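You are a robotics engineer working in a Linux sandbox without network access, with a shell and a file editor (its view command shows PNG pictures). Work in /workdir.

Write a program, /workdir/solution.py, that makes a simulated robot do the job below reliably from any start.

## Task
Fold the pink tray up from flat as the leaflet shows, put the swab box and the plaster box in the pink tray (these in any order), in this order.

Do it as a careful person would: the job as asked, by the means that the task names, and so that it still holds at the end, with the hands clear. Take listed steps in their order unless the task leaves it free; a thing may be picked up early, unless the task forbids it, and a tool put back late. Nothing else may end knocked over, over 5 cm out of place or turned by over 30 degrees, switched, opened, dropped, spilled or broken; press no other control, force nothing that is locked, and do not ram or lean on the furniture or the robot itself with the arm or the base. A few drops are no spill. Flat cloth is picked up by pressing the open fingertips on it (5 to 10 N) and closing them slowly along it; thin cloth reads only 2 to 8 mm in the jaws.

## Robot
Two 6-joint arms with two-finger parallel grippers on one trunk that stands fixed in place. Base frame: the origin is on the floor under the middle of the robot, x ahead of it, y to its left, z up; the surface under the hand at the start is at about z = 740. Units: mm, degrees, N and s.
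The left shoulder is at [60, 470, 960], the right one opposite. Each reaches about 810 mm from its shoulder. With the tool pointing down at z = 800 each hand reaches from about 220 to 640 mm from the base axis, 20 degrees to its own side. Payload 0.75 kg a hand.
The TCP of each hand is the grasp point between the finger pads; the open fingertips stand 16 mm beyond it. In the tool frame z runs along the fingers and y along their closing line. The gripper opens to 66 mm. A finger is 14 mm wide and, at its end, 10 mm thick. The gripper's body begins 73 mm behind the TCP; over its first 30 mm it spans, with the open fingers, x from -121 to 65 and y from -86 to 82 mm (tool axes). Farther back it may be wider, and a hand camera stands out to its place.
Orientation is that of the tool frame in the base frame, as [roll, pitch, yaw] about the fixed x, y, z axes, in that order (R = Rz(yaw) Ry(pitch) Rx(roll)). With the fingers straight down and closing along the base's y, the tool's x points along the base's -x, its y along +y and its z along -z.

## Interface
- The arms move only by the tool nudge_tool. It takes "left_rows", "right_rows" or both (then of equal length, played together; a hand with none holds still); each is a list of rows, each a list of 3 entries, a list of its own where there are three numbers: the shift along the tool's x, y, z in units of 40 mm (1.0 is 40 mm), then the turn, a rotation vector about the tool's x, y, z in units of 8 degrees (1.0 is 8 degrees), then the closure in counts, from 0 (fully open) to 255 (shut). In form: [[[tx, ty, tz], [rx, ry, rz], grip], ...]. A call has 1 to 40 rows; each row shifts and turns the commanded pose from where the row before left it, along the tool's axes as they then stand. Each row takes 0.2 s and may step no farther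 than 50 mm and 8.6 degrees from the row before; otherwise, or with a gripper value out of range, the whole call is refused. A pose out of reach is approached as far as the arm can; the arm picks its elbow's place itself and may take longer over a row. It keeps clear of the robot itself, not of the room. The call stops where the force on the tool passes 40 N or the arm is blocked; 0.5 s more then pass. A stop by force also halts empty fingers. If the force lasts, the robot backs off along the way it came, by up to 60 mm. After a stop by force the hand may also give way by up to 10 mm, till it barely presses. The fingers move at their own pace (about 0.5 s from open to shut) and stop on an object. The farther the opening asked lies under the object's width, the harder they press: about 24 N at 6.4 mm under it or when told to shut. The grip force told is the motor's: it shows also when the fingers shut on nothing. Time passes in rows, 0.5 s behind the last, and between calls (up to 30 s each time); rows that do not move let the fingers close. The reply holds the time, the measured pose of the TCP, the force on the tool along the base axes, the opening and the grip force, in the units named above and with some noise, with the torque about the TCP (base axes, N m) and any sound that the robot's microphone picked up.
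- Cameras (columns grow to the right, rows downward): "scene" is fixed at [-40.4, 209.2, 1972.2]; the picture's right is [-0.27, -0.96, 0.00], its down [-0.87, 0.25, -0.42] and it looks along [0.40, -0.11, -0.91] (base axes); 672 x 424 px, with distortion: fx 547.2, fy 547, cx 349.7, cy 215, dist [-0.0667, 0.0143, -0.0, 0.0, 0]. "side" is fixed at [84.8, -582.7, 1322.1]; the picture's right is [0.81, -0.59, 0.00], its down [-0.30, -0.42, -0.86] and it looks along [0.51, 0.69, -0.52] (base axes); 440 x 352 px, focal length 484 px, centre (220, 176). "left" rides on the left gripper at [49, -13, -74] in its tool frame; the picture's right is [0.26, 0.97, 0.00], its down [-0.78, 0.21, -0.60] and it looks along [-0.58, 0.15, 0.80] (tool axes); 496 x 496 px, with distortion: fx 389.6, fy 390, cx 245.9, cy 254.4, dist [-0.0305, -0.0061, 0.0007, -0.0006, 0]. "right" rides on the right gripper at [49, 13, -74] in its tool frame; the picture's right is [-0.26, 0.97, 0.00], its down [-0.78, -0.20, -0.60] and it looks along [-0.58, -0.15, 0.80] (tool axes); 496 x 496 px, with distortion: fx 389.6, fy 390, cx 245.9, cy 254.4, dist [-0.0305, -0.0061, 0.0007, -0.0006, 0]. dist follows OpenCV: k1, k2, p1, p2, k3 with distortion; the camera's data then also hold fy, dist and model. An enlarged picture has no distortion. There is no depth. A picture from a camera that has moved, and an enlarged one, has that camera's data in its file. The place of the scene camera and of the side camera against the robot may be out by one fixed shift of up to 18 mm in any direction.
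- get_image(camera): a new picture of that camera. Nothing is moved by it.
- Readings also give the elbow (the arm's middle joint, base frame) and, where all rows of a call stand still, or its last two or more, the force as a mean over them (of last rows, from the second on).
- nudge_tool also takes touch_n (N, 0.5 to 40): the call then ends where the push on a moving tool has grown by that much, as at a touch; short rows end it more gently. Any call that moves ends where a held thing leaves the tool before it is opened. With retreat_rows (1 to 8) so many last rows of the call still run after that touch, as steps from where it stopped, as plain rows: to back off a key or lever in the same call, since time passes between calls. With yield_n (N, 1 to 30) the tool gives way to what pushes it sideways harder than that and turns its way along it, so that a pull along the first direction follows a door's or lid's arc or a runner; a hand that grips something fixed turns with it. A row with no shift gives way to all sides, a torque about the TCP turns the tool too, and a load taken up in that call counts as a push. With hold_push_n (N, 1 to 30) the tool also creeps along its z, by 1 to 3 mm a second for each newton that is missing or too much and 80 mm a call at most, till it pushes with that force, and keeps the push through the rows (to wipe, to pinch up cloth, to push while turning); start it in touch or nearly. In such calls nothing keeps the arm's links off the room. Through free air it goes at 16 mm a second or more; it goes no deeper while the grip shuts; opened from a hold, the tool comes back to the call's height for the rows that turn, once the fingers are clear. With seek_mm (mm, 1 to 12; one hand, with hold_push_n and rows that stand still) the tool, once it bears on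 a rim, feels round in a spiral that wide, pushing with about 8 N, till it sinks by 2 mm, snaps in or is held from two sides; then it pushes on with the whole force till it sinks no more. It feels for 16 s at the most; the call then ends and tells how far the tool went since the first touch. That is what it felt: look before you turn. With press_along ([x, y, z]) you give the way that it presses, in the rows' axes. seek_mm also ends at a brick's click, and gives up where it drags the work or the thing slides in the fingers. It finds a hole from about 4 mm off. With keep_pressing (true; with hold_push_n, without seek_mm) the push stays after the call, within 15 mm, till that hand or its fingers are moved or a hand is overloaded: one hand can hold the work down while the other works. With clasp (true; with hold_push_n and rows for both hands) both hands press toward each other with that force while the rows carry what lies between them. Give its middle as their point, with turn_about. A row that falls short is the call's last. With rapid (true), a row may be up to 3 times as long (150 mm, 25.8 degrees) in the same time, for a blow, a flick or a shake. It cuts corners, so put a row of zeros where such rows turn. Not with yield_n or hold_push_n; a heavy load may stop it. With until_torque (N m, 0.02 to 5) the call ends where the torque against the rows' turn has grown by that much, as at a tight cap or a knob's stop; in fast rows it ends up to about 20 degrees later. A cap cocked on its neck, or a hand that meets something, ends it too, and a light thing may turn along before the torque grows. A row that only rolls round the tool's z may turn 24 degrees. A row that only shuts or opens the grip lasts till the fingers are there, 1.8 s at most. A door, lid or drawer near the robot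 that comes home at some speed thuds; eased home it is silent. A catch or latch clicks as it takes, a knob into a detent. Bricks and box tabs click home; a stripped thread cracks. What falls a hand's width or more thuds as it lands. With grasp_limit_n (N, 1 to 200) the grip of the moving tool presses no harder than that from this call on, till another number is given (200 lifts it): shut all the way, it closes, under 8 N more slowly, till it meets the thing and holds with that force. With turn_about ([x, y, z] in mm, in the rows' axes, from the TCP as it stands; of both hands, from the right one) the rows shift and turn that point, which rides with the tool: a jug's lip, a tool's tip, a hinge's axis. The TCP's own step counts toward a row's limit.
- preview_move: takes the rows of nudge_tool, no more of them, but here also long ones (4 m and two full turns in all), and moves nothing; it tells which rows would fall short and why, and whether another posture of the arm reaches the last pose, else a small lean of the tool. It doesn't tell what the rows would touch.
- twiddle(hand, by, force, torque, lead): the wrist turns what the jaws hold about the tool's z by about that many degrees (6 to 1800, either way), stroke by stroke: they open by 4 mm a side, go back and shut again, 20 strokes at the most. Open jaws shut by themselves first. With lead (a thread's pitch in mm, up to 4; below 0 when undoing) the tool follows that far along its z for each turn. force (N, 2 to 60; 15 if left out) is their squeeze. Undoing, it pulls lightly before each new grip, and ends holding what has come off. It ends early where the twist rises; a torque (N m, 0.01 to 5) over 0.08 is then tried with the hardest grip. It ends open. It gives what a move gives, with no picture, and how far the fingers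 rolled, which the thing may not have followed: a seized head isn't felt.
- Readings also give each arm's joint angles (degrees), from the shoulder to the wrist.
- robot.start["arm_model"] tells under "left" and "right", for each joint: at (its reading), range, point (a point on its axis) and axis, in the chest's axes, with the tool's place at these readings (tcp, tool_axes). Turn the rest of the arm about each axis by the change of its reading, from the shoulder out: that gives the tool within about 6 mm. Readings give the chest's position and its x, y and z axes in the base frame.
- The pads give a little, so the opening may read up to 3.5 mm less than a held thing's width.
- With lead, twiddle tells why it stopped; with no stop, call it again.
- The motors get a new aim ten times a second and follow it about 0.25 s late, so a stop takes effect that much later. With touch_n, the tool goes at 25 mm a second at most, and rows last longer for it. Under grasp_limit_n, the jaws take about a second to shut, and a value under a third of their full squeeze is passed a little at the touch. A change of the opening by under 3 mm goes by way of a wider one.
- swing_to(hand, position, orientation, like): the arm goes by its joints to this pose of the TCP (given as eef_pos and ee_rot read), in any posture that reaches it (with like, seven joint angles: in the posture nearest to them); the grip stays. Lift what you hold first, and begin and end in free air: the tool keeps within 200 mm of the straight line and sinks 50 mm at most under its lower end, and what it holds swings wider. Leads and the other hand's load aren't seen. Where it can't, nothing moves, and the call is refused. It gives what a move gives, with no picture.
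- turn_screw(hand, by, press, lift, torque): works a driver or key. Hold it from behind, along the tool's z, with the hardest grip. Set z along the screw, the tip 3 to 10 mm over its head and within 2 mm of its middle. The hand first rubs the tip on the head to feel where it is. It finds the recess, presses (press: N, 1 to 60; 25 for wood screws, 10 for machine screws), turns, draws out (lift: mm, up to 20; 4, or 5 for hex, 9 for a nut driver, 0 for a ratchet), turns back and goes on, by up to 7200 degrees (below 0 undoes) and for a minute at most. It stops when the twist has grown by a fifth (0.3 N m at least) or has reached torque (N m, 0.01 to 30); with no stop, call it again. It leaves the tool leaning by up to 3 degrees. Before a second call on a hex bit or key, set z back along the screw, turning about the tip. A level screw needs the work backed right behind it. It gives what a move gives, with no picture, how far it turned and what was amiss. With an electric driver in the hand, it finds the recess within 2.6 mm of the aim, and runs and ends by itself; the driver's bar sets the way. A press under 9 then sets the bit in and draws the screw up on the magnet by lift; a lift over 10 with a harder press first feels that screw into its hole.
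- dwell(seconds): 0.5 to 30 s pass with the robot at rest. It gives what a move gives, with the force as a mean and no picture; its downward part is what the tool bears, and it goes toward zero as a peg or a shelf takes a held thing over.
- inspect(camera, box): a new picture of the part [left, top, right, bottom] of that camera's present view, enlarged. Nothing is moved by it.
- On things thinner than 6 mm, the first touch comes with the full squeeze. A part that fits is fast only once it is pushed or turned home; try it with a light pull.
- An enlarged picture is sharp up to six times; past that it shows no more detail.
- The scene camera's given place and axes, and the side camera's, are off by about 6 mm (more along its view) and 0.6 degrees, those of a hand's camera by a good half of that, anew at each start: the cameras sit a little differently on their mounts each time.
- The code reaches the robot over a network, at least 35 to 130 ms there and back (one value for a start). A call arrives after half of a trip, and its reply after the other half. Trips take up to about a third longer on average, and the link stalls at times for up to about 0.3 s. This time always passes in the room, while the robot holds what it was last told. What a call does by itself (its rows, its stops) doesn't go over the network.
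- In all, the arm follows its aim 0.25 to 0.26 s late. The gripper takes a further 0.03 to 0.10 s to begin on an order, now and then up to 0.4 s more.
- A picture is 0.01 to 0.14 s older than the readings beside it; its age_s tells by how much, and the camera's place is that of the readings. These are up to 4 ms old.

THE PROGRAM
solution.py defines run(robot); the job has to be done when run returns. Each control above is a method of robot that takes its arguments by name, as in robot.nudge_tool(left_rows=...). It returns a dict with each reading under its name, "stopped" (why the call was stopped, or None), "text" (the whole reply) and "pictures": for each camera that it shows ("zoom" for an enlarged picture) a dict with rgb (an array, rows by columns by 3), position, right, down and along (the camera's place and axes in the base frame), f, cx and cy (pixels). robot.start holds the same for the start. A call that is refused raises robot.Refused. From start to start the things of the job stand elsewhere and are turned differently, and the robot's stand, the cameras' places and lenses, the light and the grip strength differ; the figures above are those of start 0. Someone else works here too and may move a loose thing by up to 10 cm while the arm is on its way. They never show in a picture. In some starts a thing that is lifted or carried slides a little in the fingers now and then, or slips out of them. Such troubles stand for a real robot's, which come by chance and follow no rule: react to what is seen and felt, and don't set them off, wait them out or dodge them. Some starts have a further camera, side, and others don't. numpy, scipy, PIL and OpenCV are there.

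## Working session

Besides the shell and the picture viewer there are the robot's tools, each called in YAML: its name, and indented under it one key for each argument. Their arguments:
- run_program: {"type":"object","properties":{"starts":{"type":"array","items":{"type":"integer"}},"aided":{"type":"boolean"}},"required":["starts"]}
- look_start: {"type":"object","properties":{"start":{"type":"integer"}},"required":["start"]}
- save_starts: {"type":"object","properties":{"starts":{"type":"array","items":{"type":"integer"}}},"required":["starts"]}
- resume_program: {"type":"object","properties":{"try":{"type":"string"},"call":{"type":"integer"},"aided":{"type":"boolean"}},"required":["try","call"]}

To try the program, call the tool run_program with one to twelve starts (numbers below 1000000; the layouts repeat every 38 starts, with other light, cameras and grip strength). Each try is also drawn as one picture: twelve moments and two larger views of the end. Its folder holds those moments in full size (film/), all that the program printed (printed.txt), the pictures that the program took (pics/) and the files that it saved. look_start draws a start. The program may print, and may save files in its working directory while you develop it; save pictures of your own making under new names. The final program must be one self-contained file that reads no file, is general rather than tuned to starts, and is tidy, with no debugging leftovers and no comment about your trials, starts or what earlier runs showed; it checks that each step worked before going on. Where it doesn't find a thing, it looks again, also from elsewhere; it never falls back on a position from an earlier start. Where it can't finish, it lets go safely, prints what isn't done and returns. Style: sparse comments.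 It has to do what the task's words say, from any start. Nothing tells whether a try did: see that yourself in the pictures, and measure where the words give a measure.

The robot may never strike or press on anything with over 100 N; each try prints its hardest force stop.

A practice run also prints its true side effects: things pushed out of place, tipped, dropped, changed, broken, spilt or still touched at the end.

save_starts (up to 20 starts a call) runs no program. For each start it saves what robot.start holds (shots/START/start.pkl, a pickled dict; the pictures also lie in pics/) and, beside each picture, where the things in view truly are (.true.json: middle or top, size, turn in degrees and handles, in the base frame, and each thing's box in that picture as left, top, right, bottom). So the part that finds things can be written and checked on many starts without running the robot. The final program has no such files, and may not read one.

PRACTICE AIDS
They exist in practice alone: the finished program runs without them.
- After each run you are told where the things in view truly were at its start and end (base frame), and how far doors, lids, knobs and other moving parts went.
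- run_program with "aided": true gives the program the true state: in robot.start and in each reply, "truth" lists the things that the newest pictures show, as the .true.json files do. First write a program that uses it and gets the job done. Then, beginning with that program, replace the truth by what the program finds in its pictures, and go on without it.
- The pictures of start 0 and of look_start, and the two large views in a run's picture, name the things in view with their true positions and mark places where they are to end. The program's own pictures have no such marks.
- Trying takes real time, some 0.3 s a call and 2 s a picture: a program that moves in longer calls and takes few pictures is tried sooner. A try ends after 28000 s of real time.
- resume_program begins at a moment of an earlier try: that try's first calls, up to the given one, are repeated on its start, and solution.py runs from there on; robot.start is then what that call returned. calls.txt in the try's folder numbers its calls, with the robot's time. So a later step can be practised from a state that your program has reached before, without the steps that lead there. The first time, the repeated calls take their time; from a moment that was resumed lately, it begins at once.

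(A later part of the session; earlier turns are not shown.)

```bash
cd /workdir && cat src/a_core.py
```

```text
"""Folds the pink tray from its flat blank and packs the two boxes into it."""
import itertools
import re

import cv2
import numpy as np
from scipy import ndimage
from scipy.spatial.transform import Rotation

TABLE = 740.
X, Y, Z = np.eye(3)
TCP, TIP = 0 * Z, 16 * Z
SIGNS = (-1, 1)


class Trouble(Exception):
    """A step cannot go on."""


class OutOfReach(Trouble):
    pass


def turn(degrees):
    return Rotation.from_rotvec(np.radians(degrees)).as_matrix()


def turn_of(matrix):
    return np.degrees(Rotation.from_matrix(matrix).as_rotvec())


def sin(degrees):
    return np.sin(np.radians(degrees))


def cos(degrees):
    return np.cos(np.radians(degrees))


def about_y(a):
    return np.array([[cos(a), 0, sin(a)], [0, 1, 0], [-sin(a), 0, cos(a)]])


def about_z(a):
    return np.array([[cos(a), -sin(a), 0], [sin(a), cos(a), 0], [0, 0, 1]])


def unit(vector):
    return vector / np.linalg.norm(vector)


class Frame:
    """A place on the table with axes u and v. Side -1 mirrors u, so that one stroke serves both arms."""

    def __init__(self, pose, side=1):
        self.pose, self.side = np.array(pose[:3], float), side
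        self.origin = np.array([pose[0], pose[1], TABLE])
        self.axes = about_z(pose[2]) * [side, 1, 1]

    def __call__(self, *point):
        return self.world(np.array(point, float))

    def world(self, points):
        return self.origin + points @ self.axes.T

    def local(self, points):
        return (points - self.origin) @ self.axes

    def tool(self, heading, lean_u=0, lean_v=0):
        """Fingers down, camera side toward heading, wrist leaning by so many degrees."""
        return self.axes @ turn([-lean_v, lean_u, 0]) @ about_z(heading) * [1, -self.side, -1]


def corner(tool, toward=-Z):
    """The corner or edge of the shut fingertips that lies farthest toward a direction."""
    return TIP + np.clip(toward @ tool * 30, -1, 1) * [6.5, 8.5, 0]


# ---------------------------------------------------------------- arms

UPPER_ARM, FOREARM, HAND = np.array([59.5, 0, 300]), 300., 199.8
LOWEST = np.array([-170, -100, 16, -150, 6, -171])
HIGHEST = np.array([170, 67, 172, 150, 122, 171])
GIVE = np.array([.34, .16, .16, .9, .29, 1.8])
PLAY = np.array([.08, .85, .2, .2, .25, .2])
DRAG = np.array([.07, .16, .2, .08, .12, .05])
HAND_BODY = np.array([(x, y, -78) for x in range(-130, 81, 15) for y in range(-90, 91, 15) if min(abs(x), abs(y)) < 36])


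def chain(q):
    """Joint places and axes, TCP and tool axes, all from the shoulder."""
    waist = about_z(q[0])
    upper = waist @ about_y(q[1])
    fore = upper @ about_y(q[2])
    rolled = fore @ about_z(q[3])
    tool = rolled @ about_y(q[4]) @ about_z(q[5])
    elbow = upper @ UPPER_ARM
    wrist = elbow + FOREARM * fore[:, 2]
    places = np.array([0 * Z, 0 * Z, elbow, elbow, wrist, wrist])
    axes = np.array([Z, waist[:, 1], waist[:, 1], fore[:, 2], rolled[:, 1], tool[:, 2]])
    return places, axes, wrist + HAND * tool[:, 2], tool


def joints_for(tcp, tool):
    wrist = tcp - HAND * tool[:, 2]
    upper = np.linalg.norm(UPPER_ARM)
    bend = (wrist @ wrist - upper ** 2 - FOREARM ** 2) / (2 * upper * FOREARM)
    bend = np.degrees(np.arccos(np.clip(bend, -1, 1)))
    waist, slope, inner, crank = np.degrees(np.arctan2(
        [wrist[1], np.hypot(*wrist[:2]), FOREARM * sin(bend), UPPER_ARM[0]],
        [wrist[0], wrist[2], upper + FOREARM * cos(bend), UPPER_ARM[2]]))
    m = (about_z(waist) @ about_y(slope - inner + bend)).T @ tool
    hand = np.arctan2([m[1, 2], np.hypot(m[0, 2], m[1, 2]), m[2, 1]], [m[0, 2], m[2, 2], -m[2, 0]])
    return np.r_[waist, slope - inner - crank, bend + crank, np.degrees(hand)]


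def torques(q, force, torque=np.zeros(3)):
    places, axes, tcp, _ = chain(q)
    return np.cross(axes, tcp - places) @ force / 1000 + axes @ torque


def weight_torques(q):
    places, axes, _, tool = chain(q)
    masses = ((8, places[2] / 2, 1), (7.5, (places[2] + places[4]) / 2, 2), (10, places[4] + 110 * tool[:, 2], 4))
    arms = sum(n * (np.arange(6) <= last)[:, None] * (middle - places) for n, middle, last in masses)
    return (axes * np.cross(arms, -Z)).sum(1) / 1000


class Arm:
    """Plans in true coordinates and offsets joint errors, play and softness in its commands."""

    def __init__(self, name, reply):
        self.name = name
        self.side = -1 if name == 'left' else 1
        self.shoulder = np.array(reply['chest position']) + [60, -470 * self.side, 0]
        self.gaze = np.array(reply['pictures'][name]['along'])
        self.errors = np.zeros(21)
        self.play, self.slack, self.plan = PLAY.copy(), np.zeros(6), []
        self.pin, self.woods = None, []
        self.read(reply)
        self.gaze = self.gaze @ self.read_pose[1]
        self.command = self.sent = self.aim = self.q
        self.bend = np.zeros(6)
        self.opening, self.push = self.told = self.width, np.zeros(3)

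    def read(self, reply):
        get = lambda key: np.array(reply[f'{self.name}_{key}'], float)
        self.read_pose = get('eef_pos'), Rotation.from_euler('xyz', get('ee_rot'), degrees=True).as_matrix()
        self.q = joints_for(self.read_pose[0] - self.shoulder, self.read_pose[1])
        self.force, self.torque, self.width = get('contact_force'), get('ft_torque'), float(get('width'))

    def pose(self, q=None, errors=None):
        q = self.q if q is None else q
        e = self.errors if errors is None else errors
        tcp, tool = chain(q + e[:6] + e[6:12] * weight_torques(q))[2:]
        return self.shoulder + e[12:15] + tcp, tool

    def point(self, at=TIP, q=None):
        tcp, tool = self.pose(q)
        return tcp + tool @ at

    def solve(self, point, tool, at=TIP, give=22):
        """Joint angles; where the arm is too short the wrist leans up to give degrees toward the shoulder."""
        e = self.errors
        axis = unit(np.cross(point - self.shoulder, Z))
        for lean in np.arange(0, give + .1, .25):
            leaning = turn(lean * axis) @ tool
            q = joints_for(point - leaning @ at - self.shoulder - e[12:15], leaning)
            q = q - e[:6] - e[6:12] * weight_torques(q)
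            if q[1] < HIGHEST[1] - 2 and q[2] > LOWEST[2] + 5:
                break
        return q

    def outline(self, point, tool):
        """Points that stand for the gripper and the forearm."""
        places, _, tcp, tool = chain(self.solve(point, tool))
        links = np.linspace(tcp, places[4], 8), np.linspace(places[4], places[2], 8)
        return self.shoulder + np.concatenate([tcp + HAND_BODY @ tool.T, *links])

    def reaches(self, q, margin=0):
        return bool((q > LOWEST + margin).all() and (q < HIGHEST - margin).all())

    def add(self, q, opening=None, push=None):
        if not self.reaches(q):
            raise OutOfReach(f'the {self.name} hand cannot reach its work')
        self.aim = q
        self.opening = self.opening if opening is None else opening
        self.push = self.push if push is None else np.array(push, float)
        self.plan.append((q, self.opening, self.push))

    def line(self, point=None, tool=None, at=TIP, opening=None, push=None, step=20, rows=1):
        start, before, opened, pushed = self.point(at, self.aim), self.pose(self.aim)[1], self.opening, self.push
        shift = 0 * start if point is None else point - start
        spin = 0 * start if tool is None else turn_of(before.T @ tool)
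        more = 0 * start if push is None else push - pushed
        rows = int(np.ceil(max(rows, np.linalg.norm(shift) / step, np.linalg.norm(spin) / 5, np.linalg.norm(more) / 4)))
        for k in np.arange(1, rows + 1) / rows:
            self.add(self.solve(start + k * shift, before @ turn(k * spin), at),
                     None if opening is None else opened + k * (opening - opened), pushed + k * more)

    def swing(self, point, tool, at=TIP, opening=None):
        """A quick straight move through free air; the hand turns the way its joints allow."""
        start, first, last = self.point(at, self.aim), self.aim, self.solve(point, tool, at)
        change = np.abs(last - first)
        rows = int(np.ceil(max(1, np.linalg.norm(point - start) / 28, change[:3].max() / 4, change.max() / 6)))
        for k in np.arange(1, rows + 1) / rows:
            between = self.pose(first + k * (last - first))[1]
            self.add(self.solve(start + k * (point - start), between, at), opening, 0 * Z)

    def rise(self, height, step=15):
        point, self.pin = self.point(q=self.aim), None
        if self.push.any():
            point = self.point()
            self.line(point, push=self.push * Z, rows=2)
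            self.line(point + Z, push=0 * Z, rows=3)
        if point[2] < TABLE + height:
            self.line(np.r_[point[:2], TABLE + height], step=step)

    def wait(self, rows):
        for _ in range(rows):
            self.add(self.aim)

    def row(self, q, opening, push):
        bend = GIVE * torques(q, push)
        loading = (bend - self.bend) * (np.abs(bend) > np.abs(self.bend))
        self.slack = np.clip(self.slack + (q - self.sent + loading) / (.3 if push.any() else .12), -1, 1)
        self.sent, self.bend, self.told = q, bend, (opening, push)
        command = q + bend + (self.play + DRAG) * self.slack
        place, axes = chain(self.command)[2:]
        while True:
            tcp, tool = chain(command)[2:]
            shift, spin = (tcp - place) @ axes / 40, turn_of(axes.T @ tool) / 8
            if np.linalg.norm(shift) < 1.2 and np.linalg.norm(spin) < 1.05:
                break
            command = command + .1 * (self.command - command)
        self.command = command
        return [shift.tolist(), spin.tolist(), int(np.clip(round(255 * (1 - opening / 66)), 0, 255))]

    def forget(self):
        """Drops what is planned but not yet sent."""
        self.plan = []
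        self.aim, self.opening, self.push = self.sent, *self.told

    def learn(self, cut_short):
        if cut_short:
            self.command = self.sent = self.q
            self.slack, self.bend, self.told = np.zeros(6), np.zeros(6), (self.told[0], np.zeros(3))
            self.forget()
        if cut_short or self.push.any():
            return
        bent = GIVE * torques(self.q, self.force, self.torque)
        miss = (self.q - bent - self.command + self.play * self.slack) / (1 + (bent / .4) ** 2)
        self.command = self.command + .3 * miss
        self.play = np.clip(self.play - .1 * miss * self.slack, 0, 1.5)


class Body:
    def __init__(self, robot):
        self.robot, self.clicks = robot, 0
        self.arms = Arm('left', robot.start), Arm('right', robot.start)

    def on(self, side):
        return self.arms[int(side > 0)]

    def call(self, control, **arguments):
        try:
            reply = getattr(self.robot, control)(**arguments)
        except self.robot.Refused as refusal:
            raise Trouble(f'{control} was refused ({refusal})')
        self.clicks += sum(line.count('click') for line in reply['text'].splitlines() if line.startswith('heard'))
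        return reply

    def move(self, harmless=None, jolts=2, firm=False):
        """Plays both arms' plans together. It goes on after a jolt to a pinning finger or to a firm stroke."""
        busy = [arm for arm in self.arms if arm.plan]
        length = max((len(arm.plan) for arm in busy), default=0)
        plans = {arm: arm.plan + arm.plan[-1:] * (length - len(arm.plan)) for arm in busy}
        for arm in busy:
            arm.plan = []
        for first in range(0, length, 40):
            rows = {f'{arm.name}_rows': [arm.row(*step) for step in plans[arm][first:first + 40]] for arm in busy}
            reply = self.call('nudge_tool', **rows)
            cut_short = reply['stopped'] or ('out of reach' in reply['text'] and 'out of reach')
            for arm in self.arms:
                arm.read(reply)
                if reply['stopped'] or arm in busy:
                    arm.learn(cut_short)
            if not cut_short:
                continue
            holder = next((arm for arm in self.arms if arm.pin), None)
            if holder and jolts:
                for share in .25, .5, .75, 1:
                    holder.add(holder.pin[0], 0, share * holder.pin[1])
                self.move(jolts=0)
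                jolt = re.search(r'row (\d+) \((\w+) hand\): the force', cut_short)
                if jolt and holder not in busy and (firm or jolt[2] == holder.name):
                    for step in plans[busy[0]][first + int(jolt[1]) - 1:]:
                        busy[0].add(*step)
                    return self.move(harmless, jolts - 1, firm and jolt[2] == holder.name)
            if harmless and harmless in cut_short:
                return False
            raise Trouble(f'a move was cut short ({cut_short})')
        return True
```

```bash
cd /workdir && ls runs/068_start362/pics | grep -v json | tr '\n' ' '; echo; sed -n 245,300p runs/068_start362/calls.txt | cut -c1-100 | head -60; head -c 600 runs/068_start362/calls.log
```

```text
000_left.png 000_right.png 000_scene.png 000_side.png 002_scene.png 003_zoom.png 004_zoom.png 006_left.png 009_left.png 011_left.png 014_zoom.png 017_right.png 019_right.png 022_right.png 025_zoom.png 026_scene.png 027_zoom.png 028_zoom.png 033_right.png 055_zoom.png 056_scene.png 057_zoom.png 058_zoom.png 061_right.png 076_zoom.png 077_scene.png 078_zoom.png 079_zoom.png 115_zoom.png 116_zoom.png 117_scene.png 118_zoom.png 119_zoom.png 134_zoom.png 135_scene.png 136_zoom.png 137_zoom.png 139_left.png 141_left.png 144_left.png 146_left.png 148_left.png 150_left.png 154_left.png 156_zoom.png 159_right.png 161_right.png 163_right.png 165_right.png 167_right.png 170_right.png 173_right.png 176_zoom.png 186_left.png 188_zoom.png 189_scene.png 200_left.png 202_zoom.png 203_scene.png 212_left.png 214_zoom.png 215_scene.png 226_left.png 228_zoom.png 229_scene.png 240_zoom.png 241_scene.png 252_zoom.png 253_scene.png 264_zoom.png 265_scene.png 276_zoom.png 277_scene.png 285_zoom.png 286_scene.png 295_right.png 297_zoom.png 298_scene.png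 304_right.png 310_right.png 312_zoom.png 313_scene.png 314_zoom.png 315_zoom.png 321_right.png 327_right.png 329_zoom.png 330_scene.png 331_zoom.png 332_zoom.png 338_right.png 354_right.png 356_zoom.png 357_scene.png 365_left.png 367_zoom.png 368_scene.png 374_left.png 390_left.png 392_zoom.png 393_scene.png 394_zoom.png 395_scene.png 396_zoom.png 397_zoom.png 399_right.png 409_zoom.png 410_scene.png 411_zoom.png 412_zoom.png 414_left.png 416_zoom.png 418_left.png 428_zoom.png 429_scene.png 430_zoom.png 431_zoom.png 433_left.png 435_zoom.png 
245 626.4 s nudge_tool
246 634.1 s nudge_tool
247 634.2 s inspect
248 634.9 s get_image
249 643.5 s nudge_tool
250 649.5 s nudge_tool
251 652.3 s nudge_tool
252 653.9 s nudge_tool
253 661.0 s nudge_tool
254 663.2 s nudge_tool
255 671.0 s nudge_tool
256 671.0 s get_image
257 677.5 s nudge_tool
258 677.6 s inspect
259 680.3 s get_image
260 689.0 s nudge_tool
261 695.1 s nudge_tool
262 698.9 s nudge_tool
263 701.7 s nudge_tool
264 703.1 s nudge_tool
265 703.2 s get_image
266 705.7 s nudge_tool
267 709.7 s nudge_tool
268 716.3 s nudge_tool
269 722.8 s nudge_tool
270 722.9 s get_image
271 729.3 s nudge_tool
272 729.4 s inspect
273 731.9 s get_image
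274 732.7 s inspect
275 733.9 s inspect
276 742.4 s nudge_tool
277 748.5 s nudge_tool
278 752.3 s nudge_tool
279 755.1 s nudge_tool
280 756.5 s nudge_tool
281 756.6 s get_image
282 759.2 s nudge_tool
283 763.2 s nudge_tool
284 769.7 s nudge_tool
285 776.2 s nudge_tool
286 776.3 s get_image
287 782.8 s nudge_tool
288 782.8 s inspect
289 785.7 s get_image
290 786.7 s inspect
291 787.9 s inspect
292 796.4 s nudge_tool
293 802.5 s nudge_tool
294 806.3 s nudge_tool
295 809.1 s nudge_tool
296 810.5 s nudge_tool
297 810.6 s get_image
298 812.5 s nudge_tool
299 813.9 s nudge_tool
300 815.8 s nudge_tool
1 park:614 l[285 398 172] e[0 -2 2] F[-4 2 -0] w66 r[286 -399 172] e[1 1 2] F[-4 -1 -1] w66 | [408 102 -80] [-0 -0 -0 -0 0 0 0 -0 -0 -0 -0 -0]
5 from_hand:636 l[-187 -42 125] e[-1 -1 -3] F[1 2 0] w66 | [408 102 -80] [-0 -0 -0 -0 0 0 0 -0 -0 -0 -0 -0]
7 from_hand:636 l[-123 -90 125] e[0 1 0] F[-3 -4 1] w66 | [408 102 -80] [-0 -0 -0 -0 0 0 0 -0 -0 -0 -0 -0]
9 from_hand:636 l[-40 -5 145] e[1 -3 -3] F[3 3 -0] w66 | [408 102 -80] [-0 -0 -0 -0 0 0 0 -0 -0 -0 -0 -0]
11 park:614 l[-318 -73 173] e[2 0 3] F[-1 -4 -0] w66 | [408 102 -80] [-0 -0 -0 -0 0 0 0 -0 -0 -0 -0 -0]
13 from_hand:636 r[169 -69 125] 
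```

```bash
cd /workdir && cat src/b_see.py
```

```text
# ---------------------------------------------------------------- shapes

CARD, WALL = 1.6, 47.2
HALF_LENGTH, HALF_WIDTH, EAR_HINGE, INSIDE = 90.8, 61., 88.4, 85.
PANELS = np.array([46.9, 4.8, 46.3])
EAR = np.array([(0, 2.5), (0, 45.6), (32.6, 43.6), (57.5, 30), (57.5, 6.3), (53.6, 2.5)])
FLAP = [np.array(half + [(r, -v) for r, v in half[::-1]]) for half in (
    [(0, 62.5), (46.9, 62.5)], [(0, 60), (4.8, 59)],
    [(0, 59), (46.3, 55.7), (46.3, 44), (48.3, 42.5), (48.3, 22.5), (46.3, 21)])]
QUARTER = np.array([(0, 108.2), (89, 108.2), (89, 106.6), (121, 104.6), (145.9, 91), (145.9, 67.3), (142, 63.5),
                    (138.7, 63.5), (138.7, 59), (188.8, 55.7), (188.8, 44.5), (190.8, 42.5), (190.8, 22.5),
                    (188.8, 20.5), (188.8, 0)])
SLOT = np.array([(84.8, 19.7), (84.8, 45.4), (88.5, 45.4), (88.5, 19.7), (84.8, 19.7)])
OUTLINE = np.concatenate([np.stack([loop[:-1], loop[1:]], 1) for u in SIGNS for v in SIGNS
                          for loop in ((QUARTER * [u, v])[::u * v], (SLOT * [u, v])[::u * v])])
SQUARE = np.array([(1, 1, 0), (1, -1, 0), (-1, -1, 0), (-1, 1, 0)])

# A tray is x, y, yaw and its hinges; ends are -1 (front) and 1 (back), sides -1 (left) and 1 (right).
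WALLS = {-1: 3, 1: 4}
EARS = {(-1, -1): 5, (-1, 1): 6, (1, -1): 7, (1, 1): 8}
FLAPS = {-1: [9, 10, 11], 1: [12, 13, 14]}
LEAST = np.r_[[-np.inf] * 3, 0, 0, [-50] * 4, np.zeros(6)]
FLAP_STATES = [(a, 2 * a, 0) for a in range(0, 22, 2)] + [
    (30, 50, 5), (30, 70, 30), (50, 55, 10), (50, 80, 45), (70, 60, 15), (70, 90, 45), (85, 95, 55), (88, 55, 123),
    (50, 40, 65), (30, 130, 30), (90, 88, 92)]

# A box is x, y, yaw and its size as it lies; one that is perched on a wall of the tray counts as a tall one.
BOXES = ('swab box', 'plaster box')
FLAT, TIPPED, PERCHED = (54, 86, 36), [(36, 86, 54), (36, 54, 86)], 70


def tray_shape(tray):
    """The card's faces and the cut edges that may face up."""
    faces, cuts = [SQUARE * [HALF_LENGTH, HALF_WIDTH, 0]], []
    for end in SIGNS:
        a, foot = tray[WALLS[end]], end * HALF_WIDTH * Y
        up, inward = np.array([0, end * cos(a), sin(a)]), np.array([0, -end * sin(a), cos(a)])
        faces.append(foot + np.array([(-89, 0), (-89, WALL), (89, WALL), (89, 0)]) @ [X, up])
        cuts.append(faces[-1][1:3])
        for side in SIGNS:
            b = tray[EARS[end, side]]
            faces.append(foot + side * EAR_HINGE * X + EAR @ [side * cos(b) * X + sin(b) * inward, up])
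            if tray[FLAPS[side]].sum() < 140:
                cuts.append(faces[-1][1:4])
    for side in SIGNS:
        foot = side * HALF_LENGTH * X
        for outline, length, a in zip(FLAP, PANELS, np.cumsum(tray[FLAPS[side]])):
            way = np.array([side * cos(a), 0, sin(a)])
            faces.append(foot + outline @ [way, Y])
            foot = foot + length * way
    frame = Frame(tray)
    return [[frame.world(points + CARD / 2 * Z) for points in part] for part in (faces, cuts)]


def box_shape(box):
    low = Frame(box).world(SQUARE * box[3:] / 2)
    top = low + box[5] * Z
    return [top] + [np.array([low[i - 1], low[i], top[i], top[i - 1]]) for i in range(4)], []


def footprint(box, margin=0):
    grid = np.array(list(itertools.product(np.linspace(-1, 1, 5), np.linspace(-1, 1, 7), [0])))
    return Frame(box).world(grid * (box[3:] / 2 + margin))


def flap_edge(angles):
    """How far the free edge of a side flap lies out from its foot, and how high."""
    return PANELS @ cos(np.cumsum(angles)), PANELS @ sin(np.cumsum(angles))


# ---------------------------------------------------------------- pictures

WOOD = np.array([.22, -.39], np.float32)
TINTS = {'wood': (0, 0), 'tray': (.11, .43), 'swab box': (-.53, .12), 'plaster box': (.19, -.22),
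         'grey': (-.22, .39), 'yellow': (-.08, -.6)}
CELL = 4
MAP = np.stack(np.meshgrid(np.arange(180., 720, CELL), np.arange(-480., 481, CELL), [TABLE], indexing='ij'), 3)[:, :, 0]


def blur(image, sigma):
    return cv2.GaussianBlur(image.astype(np.float32), (0, 0), sigma)


def distance_to(mask):
    return cv2.distanceTransform(np.uint8(mask == 0), cv2.DIST_L2, 3)


class View:
    """A picture, its camera, and how much each pixel looks like each thing (-1 to 1)."""

    def __init__(self, picture, woods, shift=0):
        f, rgb = picture['f'], picture['rgb']
        self.lens = np.array([[f, 0, picture['cx']], [0, picture.get('fy', f), picture['cy']], [0, 0, 1.]])
        if 'dist' in picture:
            rgb = cv2.undistort(rgb, self.lens, np.array(picture['dist'], float))
        self.place = np.array(picture['position'], float) + shift
        self.axes = Rotation.from_matrix(np.stack([picture[k] for k in ('right', 'down', 'along')], 1)).as_matrix()
        self.scale = f * abs(self.axes[2, 2]) / (self.place[2] - TABLE)
        self.image = blur(rgb, .8) + 3
        tint, light = np.log(self.image[..., ::2] / self.image[..., 1:2]), self.image.mean(2)
        wood, bright = WOOD, 80
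        for _ in range(4):
            near = (np.linalg.norm(tint[::4, ::4] - wood, axis=2) < .2) & (light[::4, ::4] > 35)
            if near.sum() > 200:
                wood, bright = np.median(tint[::4, ::4][near], 0), np.median(light[::4, ::4][near])
        woods.append(wood)
        tint, light = tint - np.median(woods, 0), light / bright
        far = np.array([np.hypot(tint[..., 0] - red, tint[..., 1] - blue) for red, blue in TINTS.values()])
        sure = np.clip(light * 6 - 1.8, 0, 1)
        self.like = {name: sure * np.clip(10 * (np.delete(far, i, 0).min(0) - far[i]), -1, 1)
                     for i, name in enumerate(TINTS)}
        self.see_through_sheen(tint, light, far[0] < .16)
        white = (tint[..., 1] > .12) & (tint[..., 0] < -.04) & (light > 1.1)
        gap = cv2.getStructuringElement(cv2.MORPH_ELLIPSE, (2 * int(1.5 + 3 * self.scale) + 1,) * 2)
        for name in BOXES:
            colour = blur(self.like[name], 2 * self.scale) > .6
            self.like[name][white & (distance_to(colour) < 26 * self.scale)] = .4
            self.like[name] = cv2.morphologyEx(self.like[name], cv2.MORPH_CLOSE, gap)
            self.like['tray'][self.like[name] > .35] = 0
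        self.strange = (far[0] > .25) | (light < .35)
        grey = rgb.mean(2)
        self.rough = np.minimum(blur(np.abs(blur(grey, .6) - blur(grey, 1.6)), 1.2) / bright / .06, 1)

    def see_through_sheen(self, tint, light, woody):
        """Sheen pales the plaster box to the tint of wood, yet it stays redder and lighter than the wood near by."""
        looks, like = np.dstack([tint @ [.92, .39], np.log(light), woody]), self.like['plaster box']
        around = cv2.blur(looks * woody[..., None], (int(200 * self.scale) + 1,) * 2)
        pale = woody & (looks - around / (around[..., 2:] + 1e-6) > [.027, .08, -1]).all(2)
        near = distance_to(blur(like, 2 * self.scale) > .6) < 55 * self.scale
        like[pale & near & (blur(pale | (like > 0), 2.5 * self.scale) > .6)] = .8

    def pixels(self, points):
        seen = (points - self.place) @ self.axes @ self.lens.T
        return seen[..., :2] / np.maximum(seen[..., 2:], 1)

    def sample(self, image, points):
        return ndimage.map_coordinates(image, np.moveaxis(self.pixels(points), -1, 0)[::-1], order=0)

    def rays(self, pixels):
        return np.c_[pixels, np.ones(len(pixels))] @ np.linalg.inv(self.lens).T @ self.axes.T

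    def on_card(self, pixels):
        rays = self.rays(pixels)
        return self.place + rays * (TABLE + CARD - self.place[2]) / np.minimum(rays[:, 2:], -1e-3)

    def masks(self, shape):
        faces, cuts = ([np.round(self.pixels(points).clip(-9e3, 9e3) * 16).astype(np.int32) for points in part]
                       for part in shape)
        inside, edges = np.zeros((2, *self.rough.shape), np.uint8)
        for face in faces:
            cv2.fillPoly(inside, [face], 1, shift=4)
        cv2.polylines(edges, cuts, False, 1, shift=4)
        return inside, edges

    def score(self, name, shape):
        inside, edges = self.masks(shape)
        return sum(cv2.mean(image, mask)[0] * cv2.countNonZero(mask) * weight
                   for image, mask, weight in ((self.like[name], inside, 1), (self.rough, edges, 6)))

    def match(self, name, shape):
        """Near 1 where the thing's colour fills a shape and ends with it."""
        away, like = distance_to(self.masks(shape)[0]) / self.scale, self.like[name]
        inside, around = like[away == 0], like[(away > 4) & (away < 20)]
        return (inside.sum() - 2 * (around > .6).sum()) / max(np.abs(inside).sum(), .3 * inside.size, 99)

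    def bearing(self, name, box):
        """The direction of the middle of a box's colour, or None."""
        near = distance_to(self.masks(box_shape(box))[0]) < 35 * self.scale
        spots = np.argwhere(ndimage.binary_opening(near & (self.like[name] > .3), iterations=2))
        return unit(self.rays([spots.mean(0)[::-1]])[0]) if len(spots) > 900 * self.scale ** 2 else None

    def peaks(self, name, height, width):
        """Where on the table a thing's colour lies thickest, best first."""
        heap = blur(self.sample(self.like[name], MAP + height * Z).clip(0), width / CELL)
        for _ in range(3):
            spot = MAP[np.unravel_index(heap.argmax(), heap.shape)]
            heap[np.linalg.norm(MAP - spot, axis=2) < 4 * width] = 0
            yield spot[:2]

    def rim(self):
        """Pixels where card meets wood, and the outward direction at each."""
        card = ndimage.binary_opening(self.like['tray'] > 0, iterations=2)
        loops = cv2.findContours(np.uint8(card), cv2.RETR_LIST, cv2.CHAIN_APPROX_NONE)[0]
        spots = np.concatenate([np.zeros((0, 2), int)] + [loop[::3, 0] for loop in loops if len(loop) > 25])
        spots = spots[((spots > 6) & (spots < np.array(card.shape[::-1]) - 7)).all(1)]
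        out = -np.stack(np.gradient(blur(card, 2))[::-1], 2)[spots[:, 1], spots[:, 0]]
        out /= np.linalg.norm(out, axis=1, keepdims=True) + 1e-9
        steps = np.arange(-6, 6.1, .5)
        across = np.moveaxis(spots[:, None] + steps[:, None] * out[:, None], 2, 0)[::-1]
        wood = ndimage.map_coordinates(np.float32(~self.strange), across, order=0)[:, 16:].mean(1) > .45
        fall = np.maximum(-np.diff(ndimage.map_coordinates(self.image[..., 2], across, order=1)), 0)
        fall = fall ** 2 * (np.abs(np.arange(24) - 3 - fall[:, 3:-5].argmax(1)[:, None]) <= 3)
        offset = fall @ (steps[:-1] + .25) / (fall.sum(1) + 1e-9)
        return (spots + offset[:, None] * out)[wood], out[wood]


class HandView(View):
    def __init__(self, picture, arm):
        super().__init__(picture, arm.woods)
        tcp, tool = arm.read_pose
        self.arm, self.q, self.mount = arm, arm.q, ((self.place - tcp) @ tool, tool.T @ self.axes)
        self.aim(arm.errors)

    def aim(self, errors):
        tcp, tool = self.arm.pose(self.q, errors)
        self.place, self.axes = tcp + tool @ (self.mount[0] + errors[15:18]), tool @ self.mount[1] @ turn(errors[18:])
        return self


def climb(score, guess, reach, scans=()):
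    """The best state near a guess; scans give whole ranges to try as well."""
    best = np.array(guess, float)
    top = score(best)

    def attempt(index, values):
        nonlocal best, top
        for value in values:
            trial = best.copy()
            trial[index] = value
            worth = score(trial)
            if worth > top:
                best, top = trial, worth

    for shrink in 1, .7, .5, .3, .2, .12, .06:
        for index, values in scans if shrink > .4 else ():
            attempt(index, values)
        for index in np.flatnonzero(reach):
            attempt(index, best[index] + np.array([-1, -.4, .4, 1]) * reach[index] * shrink)
    return best


def fit_box(view, name, guesses):
    """How well the best of some guesses at a box can be made to match, and that box."""
    boxes = [climb(lambda box: view.score(name, box_shape(box)), guess, [12, 12, 8, 0, 0, 0],
                   [(2, guess[2] + np.arange(-84, 90, 12))]) for guess in guesses]
    return max(((view.match(name, box_shape(box)), box) for box in boxes), key=lambda fit: fit[0])


# An arm's errors: joint offsets, sag of the joints, shift of its foot, shift and turn of its camera.
DOUBT = np.r_[[1.5] * 6, 1e-3, .12, .2, .5, .5, 1e-3, 15, 15, 4, 3, 3, 3, .4, .4, .4]


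def fit_errors(arm, sights, touches):
    """The errors that bring a hand's views of the flat blank onto its outline, or None."""
    along = OUTLINE[:, 1] - OUTLINE[:, 0]
    lengths = np.linalg.norm(along, axis=1)
    along /= lengths[:, None]
    normals = along @ [[0, 1], [-1, 0]]
    rims = [view.rim() for view, _ in sights]

    def overlap(errors):
        return sum(view.aim(errors).score('tray', tray_shape(tray)) for view, tray in sights)

    def spots(errors, step=0):
        return np.concatenate([Frame(tray).local(view.aim(errors).on_card(pixels + step * out))[:, :2]
                               for (view, tray), (pixels, out) in zip(sights, rims)])

    def misses(errors):
        heights = [tcp[2] + tool[2] @ corner(tool) - TABLE - CARD for tcp, tool in (arm.pose(q, errors) for q in touches)]
        return np.r_[((spots(errors) - OUTLINE[nearest, 0]) * normals[nearest]).sum(1) / pixel, heights]

    errors = arm.errors
    if sum(len(pixels) for pixels, _ in rims) < 100:
        return None
    if not errors.any():
        errors = climb(overlap, errors, np.r_[np.zeros(5), 3, np.zeros(6), 20, 20, np.zeros(7)])
    for width in 30, 20, 14, 10, 7, 5, 3, 2, 1.5, 1, 1, 1:
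        seen = spots(errors)
        out = spots(errors, 1) - seen
        size = np.linalg.norm(out, axis=1) + 1e-9
        gaps = seen[:, None] - OUTLINE[:, 0]
        gaps -= np.clip((gaps * along).sum(2), 0, lengths)[..., None] * along
        gaps = np.linalg.norm(gaps, axis=2) + 200 * (out @ normals.T < .3 * size[:, None])
        nearest = gaps.argmin(1)
        pixel = np.maximum((out * normals[nearest]).sum(1), .3 * size)
        gaps, miss = gaps.min(1) / pixel, misses(errors)
        slopes = np.stack([(misses(errors + step) - miss) * 1e3 for step in np.diag(DOUBT) * 1e-3], 1)
        trusted = slopes.T * np.r_[1 / (1 + (gaps / width) ** 2) ** 2 / (12 * width ** 2), [2] * len(touches)]
        errors = errors - DOUBT * np.linalg.solve(trusted @ slopes + np.eye(len(DOUBT)), trusted @ miss + errors / DOUBT)
    return errors if (gaps < 2).mean() > .35 and np.abs(errors / DOUBT).max() < 6 else None


# ---------------------------------------------------------------- looking

LEVEL = (0, 0, -90)
CALIBRATION = ((0, -5, 0, 70, -30, 150), (-45, 10, -10, 70, -20, 120), (-90, 25, 0, 90, -20, 130),
               (-135, 15, 15, 60, -50, 130), (-180, 25, 0, 60, -40, 110), (-175, 5, -10, 70, 20, 120),
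               (-265, 5, -5, 110, 30, 120))


class Eyes:
    """Keeps the places of the tray and the boxes, in the scene camera's frame, and matches the arms to it."""

    def __init__(self, body):
        self.body, self.shift, self.woods = body, np.zeros(3), []
        self.tray, self.locked, self.boxes = np.zeros(15), [], {}
        self.sights, self.touches = ({arm: [] for arm in body.arms} for _ in range(2))

    def aside(self, arm):
        level = Frame(LEVEL, arm.side)
        spot = level(400, 285, 170)
        if np.linalg.norm(arm.point(q=arm.aim) - spot) > 40:
            arm.rise(110)
            arm.swing(spot, level.tool(-90, 4))

    def park(self):
        for arm in self.body.arms:
            self.aside(arm)
        self.body.move()

    def scene(self):
        self.whole = View(self.body.call('get_image', camera='scene')['pictures']['scene'], self.woods, self.shift)
        return self.whole

    def zoom(self, points):
        spots, size = self.whole.pixels(points), self.whole.rough.shape[::-1]
        low = np.clip(spots.min(0) - 8, 0, np.subtract(size, 40))
        box = np.r_[low, np.clip(spots.max(0) + 8, low + 40, size)].astype(int).tolist()
        return View(self.body.call('inspect', camera='scene', box=box)['pictures']['zoom'], self.woods, self.shift)

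    def glance(self, arm):
        return HandView(self.body.call('get_image', camera=arm.name)['pictures'][arm.name], arm)

    def from_hand(self, arm, point, tool):
        for _ in range(20):
            if arm.reaches(arm.solve(point, tool, give=12), 2):
                break
            point = point + 15 * unit((arm.shoulder - point) * [1, 1, 0])
        arm.swing(point, tool, opening=66)
        arm.wait(1)
        self.body.move()
        return self.glance(arm)

    def peek(self, arm, target, tool, distance=185):
        """A slanting view of a place."""
        arm.rise(110)
        return self.from_hand(arm, np.maximum(target - distance * tool @ arm.gaze, [300, -999, TABLE + 125]), tool)

    def overviews(self):
        yield self.scene()
        for u, arm in itertools.product((60, 230), self.body.arms):
            level = Frame(LEVEL, arm.side)
            view = self.peek(arm, level(u, 500, 0), level.tool(-75), 280)
            self.park()
            yield view

    def zoom_tray(self):
        ends = np.concatenate([SQUARE * [205, 70, 0], SQUARE * [150, 115, 0], SQUARE * [190, 100, 0] + 50 * Z])
        return self.zoom(Frame(self.tray).world(ends))

    def fit_tray(self, scans=(), slant=None):
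        view = self.zoom_tray()
        axes = slant and slant.axes

        def score(state):
            if (state[:15] < LEAST).any():
                return -np.inf
            shape = tray_shape(state)
            if not slant:
                return view.score('tray', shape)
            slant.axes = axes @ turn([*state[15:], 0])
            return view.score('tray', shape) + slant.score('tray', shape)

        # A hinge that lies flat is freed only by the scan after a stroke on it.
        reach = np.r_[6, 6, 2, 6 * (self.tray[3:] != 0), [.4 * bool(slant)] * 2]
        reach[self.locked] = 0
        for index, _ in scans:
            reach[index] = 6
        start = np.r_[self.tray, 0, 0]
        state = climb(score, start, reach, scans)
        if view.match('tray', tray_shape(state)) < .93:
            shifted = climb(score, start, np.r_[35, 35, 10, np.zeros(14)], scans)
            state = max(state, climb(score, shifted, reach, scans), key=score)
        self.tray, folded = state[:15], state[3:15].min() > 60
        return view.match('tray', tray_shape(self.tray)) > (.45 if folded else .65)

    def find_tray(self, scans=()):
        hinges = self.tray[3:].copy()
        for view in self.overviews():
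            for spot in view.peaks('tray', 0, 45):
                self.tray = climb(lambda tray: view.score('tray', tray_shape(tray)), np.r_[spot, -90, hinges],
                                  np.r_[40, 40, 20, np.zeros(12)], [(2, np.arange(-174, 0, 8))])
                if self.fit_tray(scans):
                    return
        raise Trouble('the tray cannot be made out')

    def follow_tray(self, scans=(), slant=None):
        self.park()
        before = self.tray.copy()
        if not self.fit_tray(scans, slant):
            self.tray = before.copy()
            self.find_tray(scans)
        if np.abs(self.tray - before)[:2].max() > 12:
            self.fit_tray(scans, slant)

    def flap_in_hand(self, arm, angles):
        """The tray, with the flap that this hand is folding, as the hand's own camera sees it."""
        view, tray, reach = self.glance(arm), self.tray.copy(), np.r_[2, 2, np.zeros(13)]
        tray[FLAPS[arm.side]], reach[FLAPS[arm.side]] = angles, (8, 8, 0)
        return climb(lambda tray: view.score('tray', tray_shape(tray)), tray, reach)

    def gauge(self):
        """The blank's known size tells how far off the scene camera really is."""
        view = self.zoom_tray()
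        place, ray = view.place, unit(Frame(self.tray).origin - view.place)

        def score(state):
            view.place = place + state[15] * ray
            return view.score('tray', tray_shape(state))

        state = climb(score, np.r_[self.tray, 0], np.r_[3, 3, 1, np.zeros(12), 20])
        self.tray, self.shift = state[:15], self.shift + state[15] * ray

    def within(self, points, margin=0):
        return (np.abs(Frame(self.tray).local(points)[:, :2]) - margin < [HALF_LENGTH, HALF_WIDTH]).all(1)

    def survey(self):
        """Finds the boxes, and marks in the scene picture whatever else stands about."""
        missing = list(BOXES)
        for view in self.overviews():
            for name in list(missing):
                _, box = fit_box(view, name, [np.r_[spot, 0, FLAT] for spot in view.peaks(name, 30, 18)])
                near = self.zoom(Frame(box).world(SQUARE * 80 + 20 * Z)) if view is self.whole else view
                match, box = fit_box(near, name, [box])
                if match < .85:
                    tipped = fit_box(near, name, [np.r_[box[:3], size] for size in TIPPED])
                    match, box = tipped if tipped[0] > match + .12 else (match, box)
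                if match > .45:
                    self.boxes[name] = box
                    missing.remove(name)
            if not missing:
                break
        else:
            raise Trouble(f'the {missing[0]} cannot be found')
        known = sum(self.whole.masks(shape)[0] for shape in (tray_shape(self.tray), *map(box_shape, self.boxes.values())))
        others = self.whole.strange & (distance_to(known) > 7 * self.whole.scale)
        not_leaflet = np.maximum(self.whole.like['grey'], self.whole.like['tray']) <= 0
        self.clutter = np.uint8(ndimage.binary_opening(others, np.ones((2, 2))))
        self.things = np.uint8(distance_to(ndimage.binary_opening(others & not_leaflet, np.ones((3, 3)))) < 4)

    def boxes_moved(self):
        view = self.scene()
        fits = [(*fit_box(view, name, [box]), box) for name, box in self.boxes.items()]
        return any(match < .4 or np.abs(seen - box)[:2].max() > 6 for match, seen, box in fits)

    def middles(self, names):
        """Where in space the boxes at the tray are, from the scene camera and a hand's slanting view."""
        tray = Frame(self.tray)
        arm = self.body.on(self.whole.place[1] - tray.origin[1])
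        slant = self.peek(arm, tray(0, 0, 40), Frame(LEVEL, arm.side).tool(-15), 240)
        self.park()
        views = slant, self.zoom_tray()
        for name in names:
            rays = [view.bearing(name, self.boxes[name]) for view in views]
            if all(ray is not None for ray in rays):
                across = [np.eye(3) - np.outer(ray, ray) for ray in rays]
                yield name, np.linalg.solve(sum(across), sum(a @ view.place for a, view in zip(across, views)))

    def find_perched(self):
        names = [name for name, box in self.boxes.items() if self.within(footprint(box, -4)).any()]
        for name, middle in self.middles(names) if names else ():
            box = self.boxes[name]
            if middle[2] > TABLE + max(46, box[5] - 2):
                self.boxes[name] = np.r_[middle[:2], box[2:5], PERCHED]

    def cluttered(self, points):
        return self.whole.sample(self.clutter, points) > 0

    def risk(self, point, tool):
        """Grows with how much of the gripper's body, where it is low, seems to stand over other things."""
        body = point + (HAND_BODY - TIP) @ tool.T
        return 6 * int(self.whole.sample(self.things, body[body[:, 2] < TABLE + 150]).sum())

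    def calibrate(self, arm, closely):
        before = self.tray.copy()
        tray, level = Frame(before, arm.side), Frame(LEVEL, arm.side)
        if closely:
            views = [self.from_hand(arm, tray(*stance[3:]), tray.tool(*stance[:3])) for stance in CALIBRATION]
        else:
            views = [self.peek(arm, tray(100, 0, 0), level.tool(*stance), 160)
                     for stance in ((-20, 0, 0), (-90, 15, -5), (-170, 15, 0))]
        self.follow_tray()
        if np.abs(self.tray - before).max() > 3:
            return False
        sights = self.sights[arm] + [(view, (before + self.tray) / 2) for view in views]
        errors = fit_errors(arm, sights, self.touches[arm])
        if errors is not None:
            arm.errors, self.sights[arm] = errors, sights
        return errors is not None
```

```bash
cd /workdir && P=runs/068_start362/pics && python3 tools/mont.py view/a.png 4 0.65 $P/028_zoom.png $P/033_right.png $P/056_scene.png $P/061_right.png $P/078_zoom.png $P/177_scene.png $P/286_scene.png $P/295_right.png $P/298_scene.png $P/304_right.png $P/313_scene.png $P/330_scene.png $P/357_scene.png 2>&1 | tail -2; cat tools/mont.py
```

```text
    fp = builtins.open(filename, "rb")
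FileNotFoundError: [Errno 2] No such file or directory: 'runs/068_start362/pics/177_scene.png'
import sys,glob
from PIL import Image,ImageDraw
# mont.py out cols scale files...
out,cols,sc=sys.argv[1],int(sys.argv[2]),float(sys.argv[3])
fs=sys.argv[4:]
ims=[Image.open(f).convert('RGB') for f in fs]
ims=[i.resize((int(i.width*sc),int(i.height*sc)),Image.LANCZOS) for i in ims]
W=max(i.width for i in ims);H=max(i.height for i in ims)
M=Image.new('RGB',(W*cols,H*((len(ims)+cols-1)//cols)))
for k,(f,i) in enumerate(zip(fs,ims)):
    ImageDraw.Draw(i).text((3,3),f.split('/')[-1],fill=(255,255,0))
    M.paste(i,((k%cols)*W,(k//cols)*H))
M.save(out)
```

```bash
cd /workdir && P=runs/068_start362/pics && python3 tools/mont.py view/a.png 3 0.75 $P/026_scene.png $P/286_scene.png $P/298_scene.png $P/313_scene.png $P/330_scene.png $P/357_scene.png $P/295_right.png $P/304_right.png $P/321_right.png; sed -n '/^24[89] /,/^311 /p' runs/068_start362/calls.log | cut -c1-200
```

```text
249 hold:900 l[13 2 6] e[2 2 2] F[-1 0 -24] w0 | [398 -42 -88] [88 88 87 90 90 89 0 0 0 0 0 0]
250 lift_edge:912 r[214 2 81] e[4 0 0] F[-3 4 -1] w0 | [398 -42 -88] [88 88 87 90 90 89 0 0 0 0 0 0]
251 lift_edge:916 r[208 3 2] e[0 2 3] F[-9 11 -13] w0 | [398 -42 -88] [88 88 87 90 90 89 0 0 0 0 0 0]
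252 lift_edge:922 l[13 2 6] e[2 2 2] F[4 1 -22] w0 r[202 3 2] e[1 1 0] F[-13 1 -1] w0 | [398 -42 -88] [88 88 87 90 90 89 0 0 0 0 0 0]
253 lift_edge:930 r[162 -0 71] e[2 -2 -1] F[-4 2 0] w0 | [398 -42 -88] [88 88 87 90 90 89 0 0 0 27 33 14]
254 lift_flap:1024 r[189 0 82] e[1 -1 -3] F[-1 -0 1] w0 | [398 -42 -88] [88 88 87 90 90 89 0 0 0 7 10 -1]
255 from_hand:636 l[-445 -99 170] e[1 -1 0] F[-1 -3 0] w0 r[167 108 146] e[-1 1 -2] F[-2 4 0] w66 | [398 -41 -88] [88 88 87 90 90 89 0 0 0 7 10 -1]
257 park:614 r[352 -121 172] e[-1 2 3] F[2 -4 0] w66 | [398 -41 -88] [88 88 87 90 90 89 0 0 0 7 10 -1]
260 hold:900 l[-37 3 6] e[1 3 2] F[-4 -2 -21] w0 | [400 -45 -88] [88 88 87 90 90 89 0 0 0 7 10 -1]
261 roll_flap:1048 r[210 0 83] e[-0 1 -0] F[-2 4 0] w0 | [400 -45 -88] [88 88 87 90 90 89 0 0 0 7 10 -1]
262 roll_flap:1051 r[189 4 17] e[-3 6 10] F[-1 3 -13] w0 | [400 -45 -88] [88 88 87 90 90 89 0 0 0 3 10 -1]
263 roll_flap:1057 r[177 -1 62] e[3 -2 -2] F[-3 3 -1] w66 | [400 -45 -88] [88 88 87 90 90 89 0 0 0 6 9 -1]
264 roll_along:1040 r[143 2 69] e[-1 1 -1] F[-2 2 0] w66 | [400 -45 -88] [88 88 87 90 90 89 0 0 0 6 9 -1]
266 let_go:838 r[145 -1 86] e[2 -2 -4] F[-0 0 2] w66 | [400 -45 -88] [88 88 87 90 90 89 0 0 0 6 9 -1]
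267 let_go:838 l[-43 2 76] e[-6 -1 -14] F[0 1 2] w0 | [400 -44 -88] [88 88 87 90 90 89 0 0 0 6 9 -1]
268 park:614 l[-450 -102 173] e[-1 -1 3] F[-1 -3 0] w0 r[349 -124 173] e[-1 1 3] F[1 -3 1] w66 | [400 -44 -88] [88 88 87 90 90 89 0 0 0 6 9 -1]
269 from_hand:636 r[170 107 145] e[2 1 -3] F[-4 7 0] w66 | [400 -44 -88] [88 88 87 90 90 89 0 0 0 6 9 -1]
271 park:614 r[348 -125 171] e[-3 -1 1] F[1 -4 0] w66 | [400 -44 -88] [88 88 87 90 90 89 0 0 0 6 9 -1]
276 hold:900 l[-35 1 6] e[3 1 2] F[-1 2 -21] w0 | [403 -47 -88] [88 88 87 90 90 89 0 0 0 7 9 -1]
277 roll_flap:1048 r[211 -3 81] e[-0 -1 -3] F[-2 4 -1] w0 | [403 -47 -88] [88 88 87 90 90 89 0 0 0 7 9 -1]
278 roll_flap:1051 r[196 -3 6] e[3 -2 -1] F[-2 4 -1] w0 | [403 -47 -88] [88 88 87 90 90 89 0 0 0 -0 6 -3]
279 roll_flap:1057 r[175 -2 61] e[1 -3 -2] F[-3 4 -1] w66 | [403 -47 -88] [88 88 87 90 90 89 0 0 0 6 9 -2]
280 roll_along:1040 r[144 -0 67] e[1 -1 -2] F[-1 3 0] w66 | [403 -47 -88] [88 88 87 90 90 89 0 0 0 6 9 -2]
282 let_go:838 r[144 -2 85] e[1 -3 -5] F[-1 1 3] w66 | [403 -47 -88] [88 88 87 90 90 89 0 0 0 6 9 -2]
283 let_go:838 l[-39 -1 78] e[-3 -2 -12] F[1 1 3] w0 | [401 -46 -88] [88 88 87 90 90 89 0 0 0 6 9 -2]
284 park:614 l[-452 -101 173] e[1 1 3] F[-2 -3 1] w0 r[347 -126 173] e[0 1 3] F[1 -4 0] w66 | [401 -46 -88] [88 88 87 90 90 89 0 0 0 6 9 -2]
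285 from_hand:636 r[170 106 145] e[2 -0 -4] F[-3 6 0] w66 | [401 -46 -88] [88 88 87 90 90 89 0 0 0 6 9 -2]
287 park:614 r[345 -127 174] e[-2 1 4] F[2 -4 1] w66 | [401 -46 -88] [88 88 87 90 90 89 0 0 0 6 9 -2]
292 hold:900 l[-36 2 6] e[2 2 2] F[-1 -0 -20] w0 | [406 -51 -87] [88 88 87 90 90 89 0 0 0 6 9 -2]
293 roll_flap:1048 r[210 -3 82] e[-1 -2 -1] F[-2 3 -2] w0 | [406 -51 -87] [88 88 87 90 89 89 0 0 0 6 9 -1]
294 roll_flap:1051 r[198 -3 5] e[5 -2 -2] F[-7 5 -2] w0 | [406 -51 -87] [88 88 87 90 89 89 0 0 0 -0 17 3]
295 roll_flap:1057 r[177 2 62] e[3 0 -2] F[-5 3 -1] w66 | [406 -51 -87] [88 88 87 90 89 89 0 0 0 32 53 12]
296 roll_along:1040 r[144 1 67] e[1 0 -3] F[-2 2 -0] w66 | [406 -51 -87] [88 88 87 90 89 89 0 0 0 61 55 11]
298 roll_along:1040 r[118 1 63] e[2 -1 -1] F[-3 3 -2] w66 | [406 -51 -87] [88 88 87 90 89 89 0 0 0 84 50 9]
299 roll_along:1040 r[108 1 60] e[4 -1 -2] F[-6 3 -1] w66 | [406 -51 -87] [88 88 87 90 89 90 0 0 0 91 60 12]
300 roll_along:1040 r[100 1 49] e[4 -0 0] F[-4 4 -2] w58 | [406 -51 -87] [88 88 87 90 89 90 0 0 0 90 81 13]
301 roll_along:1040 r[89 1 38] e[2 -0 -1] F[-3 4 -3] w39 | [406 -51 -87] [88 88 87 90 89 90 0 0 0 90 103 13]
302 roll_along:1040 r[84 1 31] e[-1 -0 -0] F[-2 3 -4] w28 | [406 -51 -87] [88 88 87 90 89 90 0 0 0 91 105 26]
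303 roll_along:1040 r[86 3 20] e[3 1 -1] F[-7 4 -5] w23 | [406 -51 -87] [88 88 87 90 89 90 0 0 0 90 104 45]
304 roll_along:1040 r[86 4 9] e[3 3 -1] F[-0 -0 -3] w23 | [406 -50 -87] [88 88 87 90 89 90 0 0 0 90 102 56]
305 pinch_flap:1104 r[94 2 10] e[4 1 -2] F[3 -4 6] w6 | [405 -51 -88] [88 88 87 90 89 90 0 0 0 90 72 109]
306 pinch_flap:1107 r[95 2 10] e[0 0 -0] F[5 -6 -1] w6 | [405 -51 -88] [88 88 87 90 89 90 0 0 0 90 72 108]
307 pinch_flap:1109 r[94 2 8] e[-0 0 0] F[0 0 -15] w6 | [405 -51 -88] [88 88 87 90 89 90 0 0 0 90 90 91]
308 pinch_flap:1111 r[95 2 8] e[0 -0 -1] F[0 1 -0] w10 | [405 -51 -88] [88 88 87 90 89 90 0 0 0 89 90 91]
309 pinch_flap:1114 r[87 1 15] e[1 -2 -1] F[-3 2 1] w66 | [405 -51 -88] [88 88 87 90 89 90 0 0 0 89 90 91]
310 pinch_flap:1116 r[86 1 80] e[-1 -1 -5] F[-1 0 2] w66 | [405 -51 -88] [88 88 87 90 89 90 0 0 0 89 90 91]
311 from_hand:636 l[-456 -98 169] e[-0 1 -1] F[-1 -3 -0] w0 r[172 107 146] e[3 -0 -2] F[-2 5 -0] w66 | [405 -50 -88] [88 88 87 90 89 90 0 0 0 89 90 90]
```

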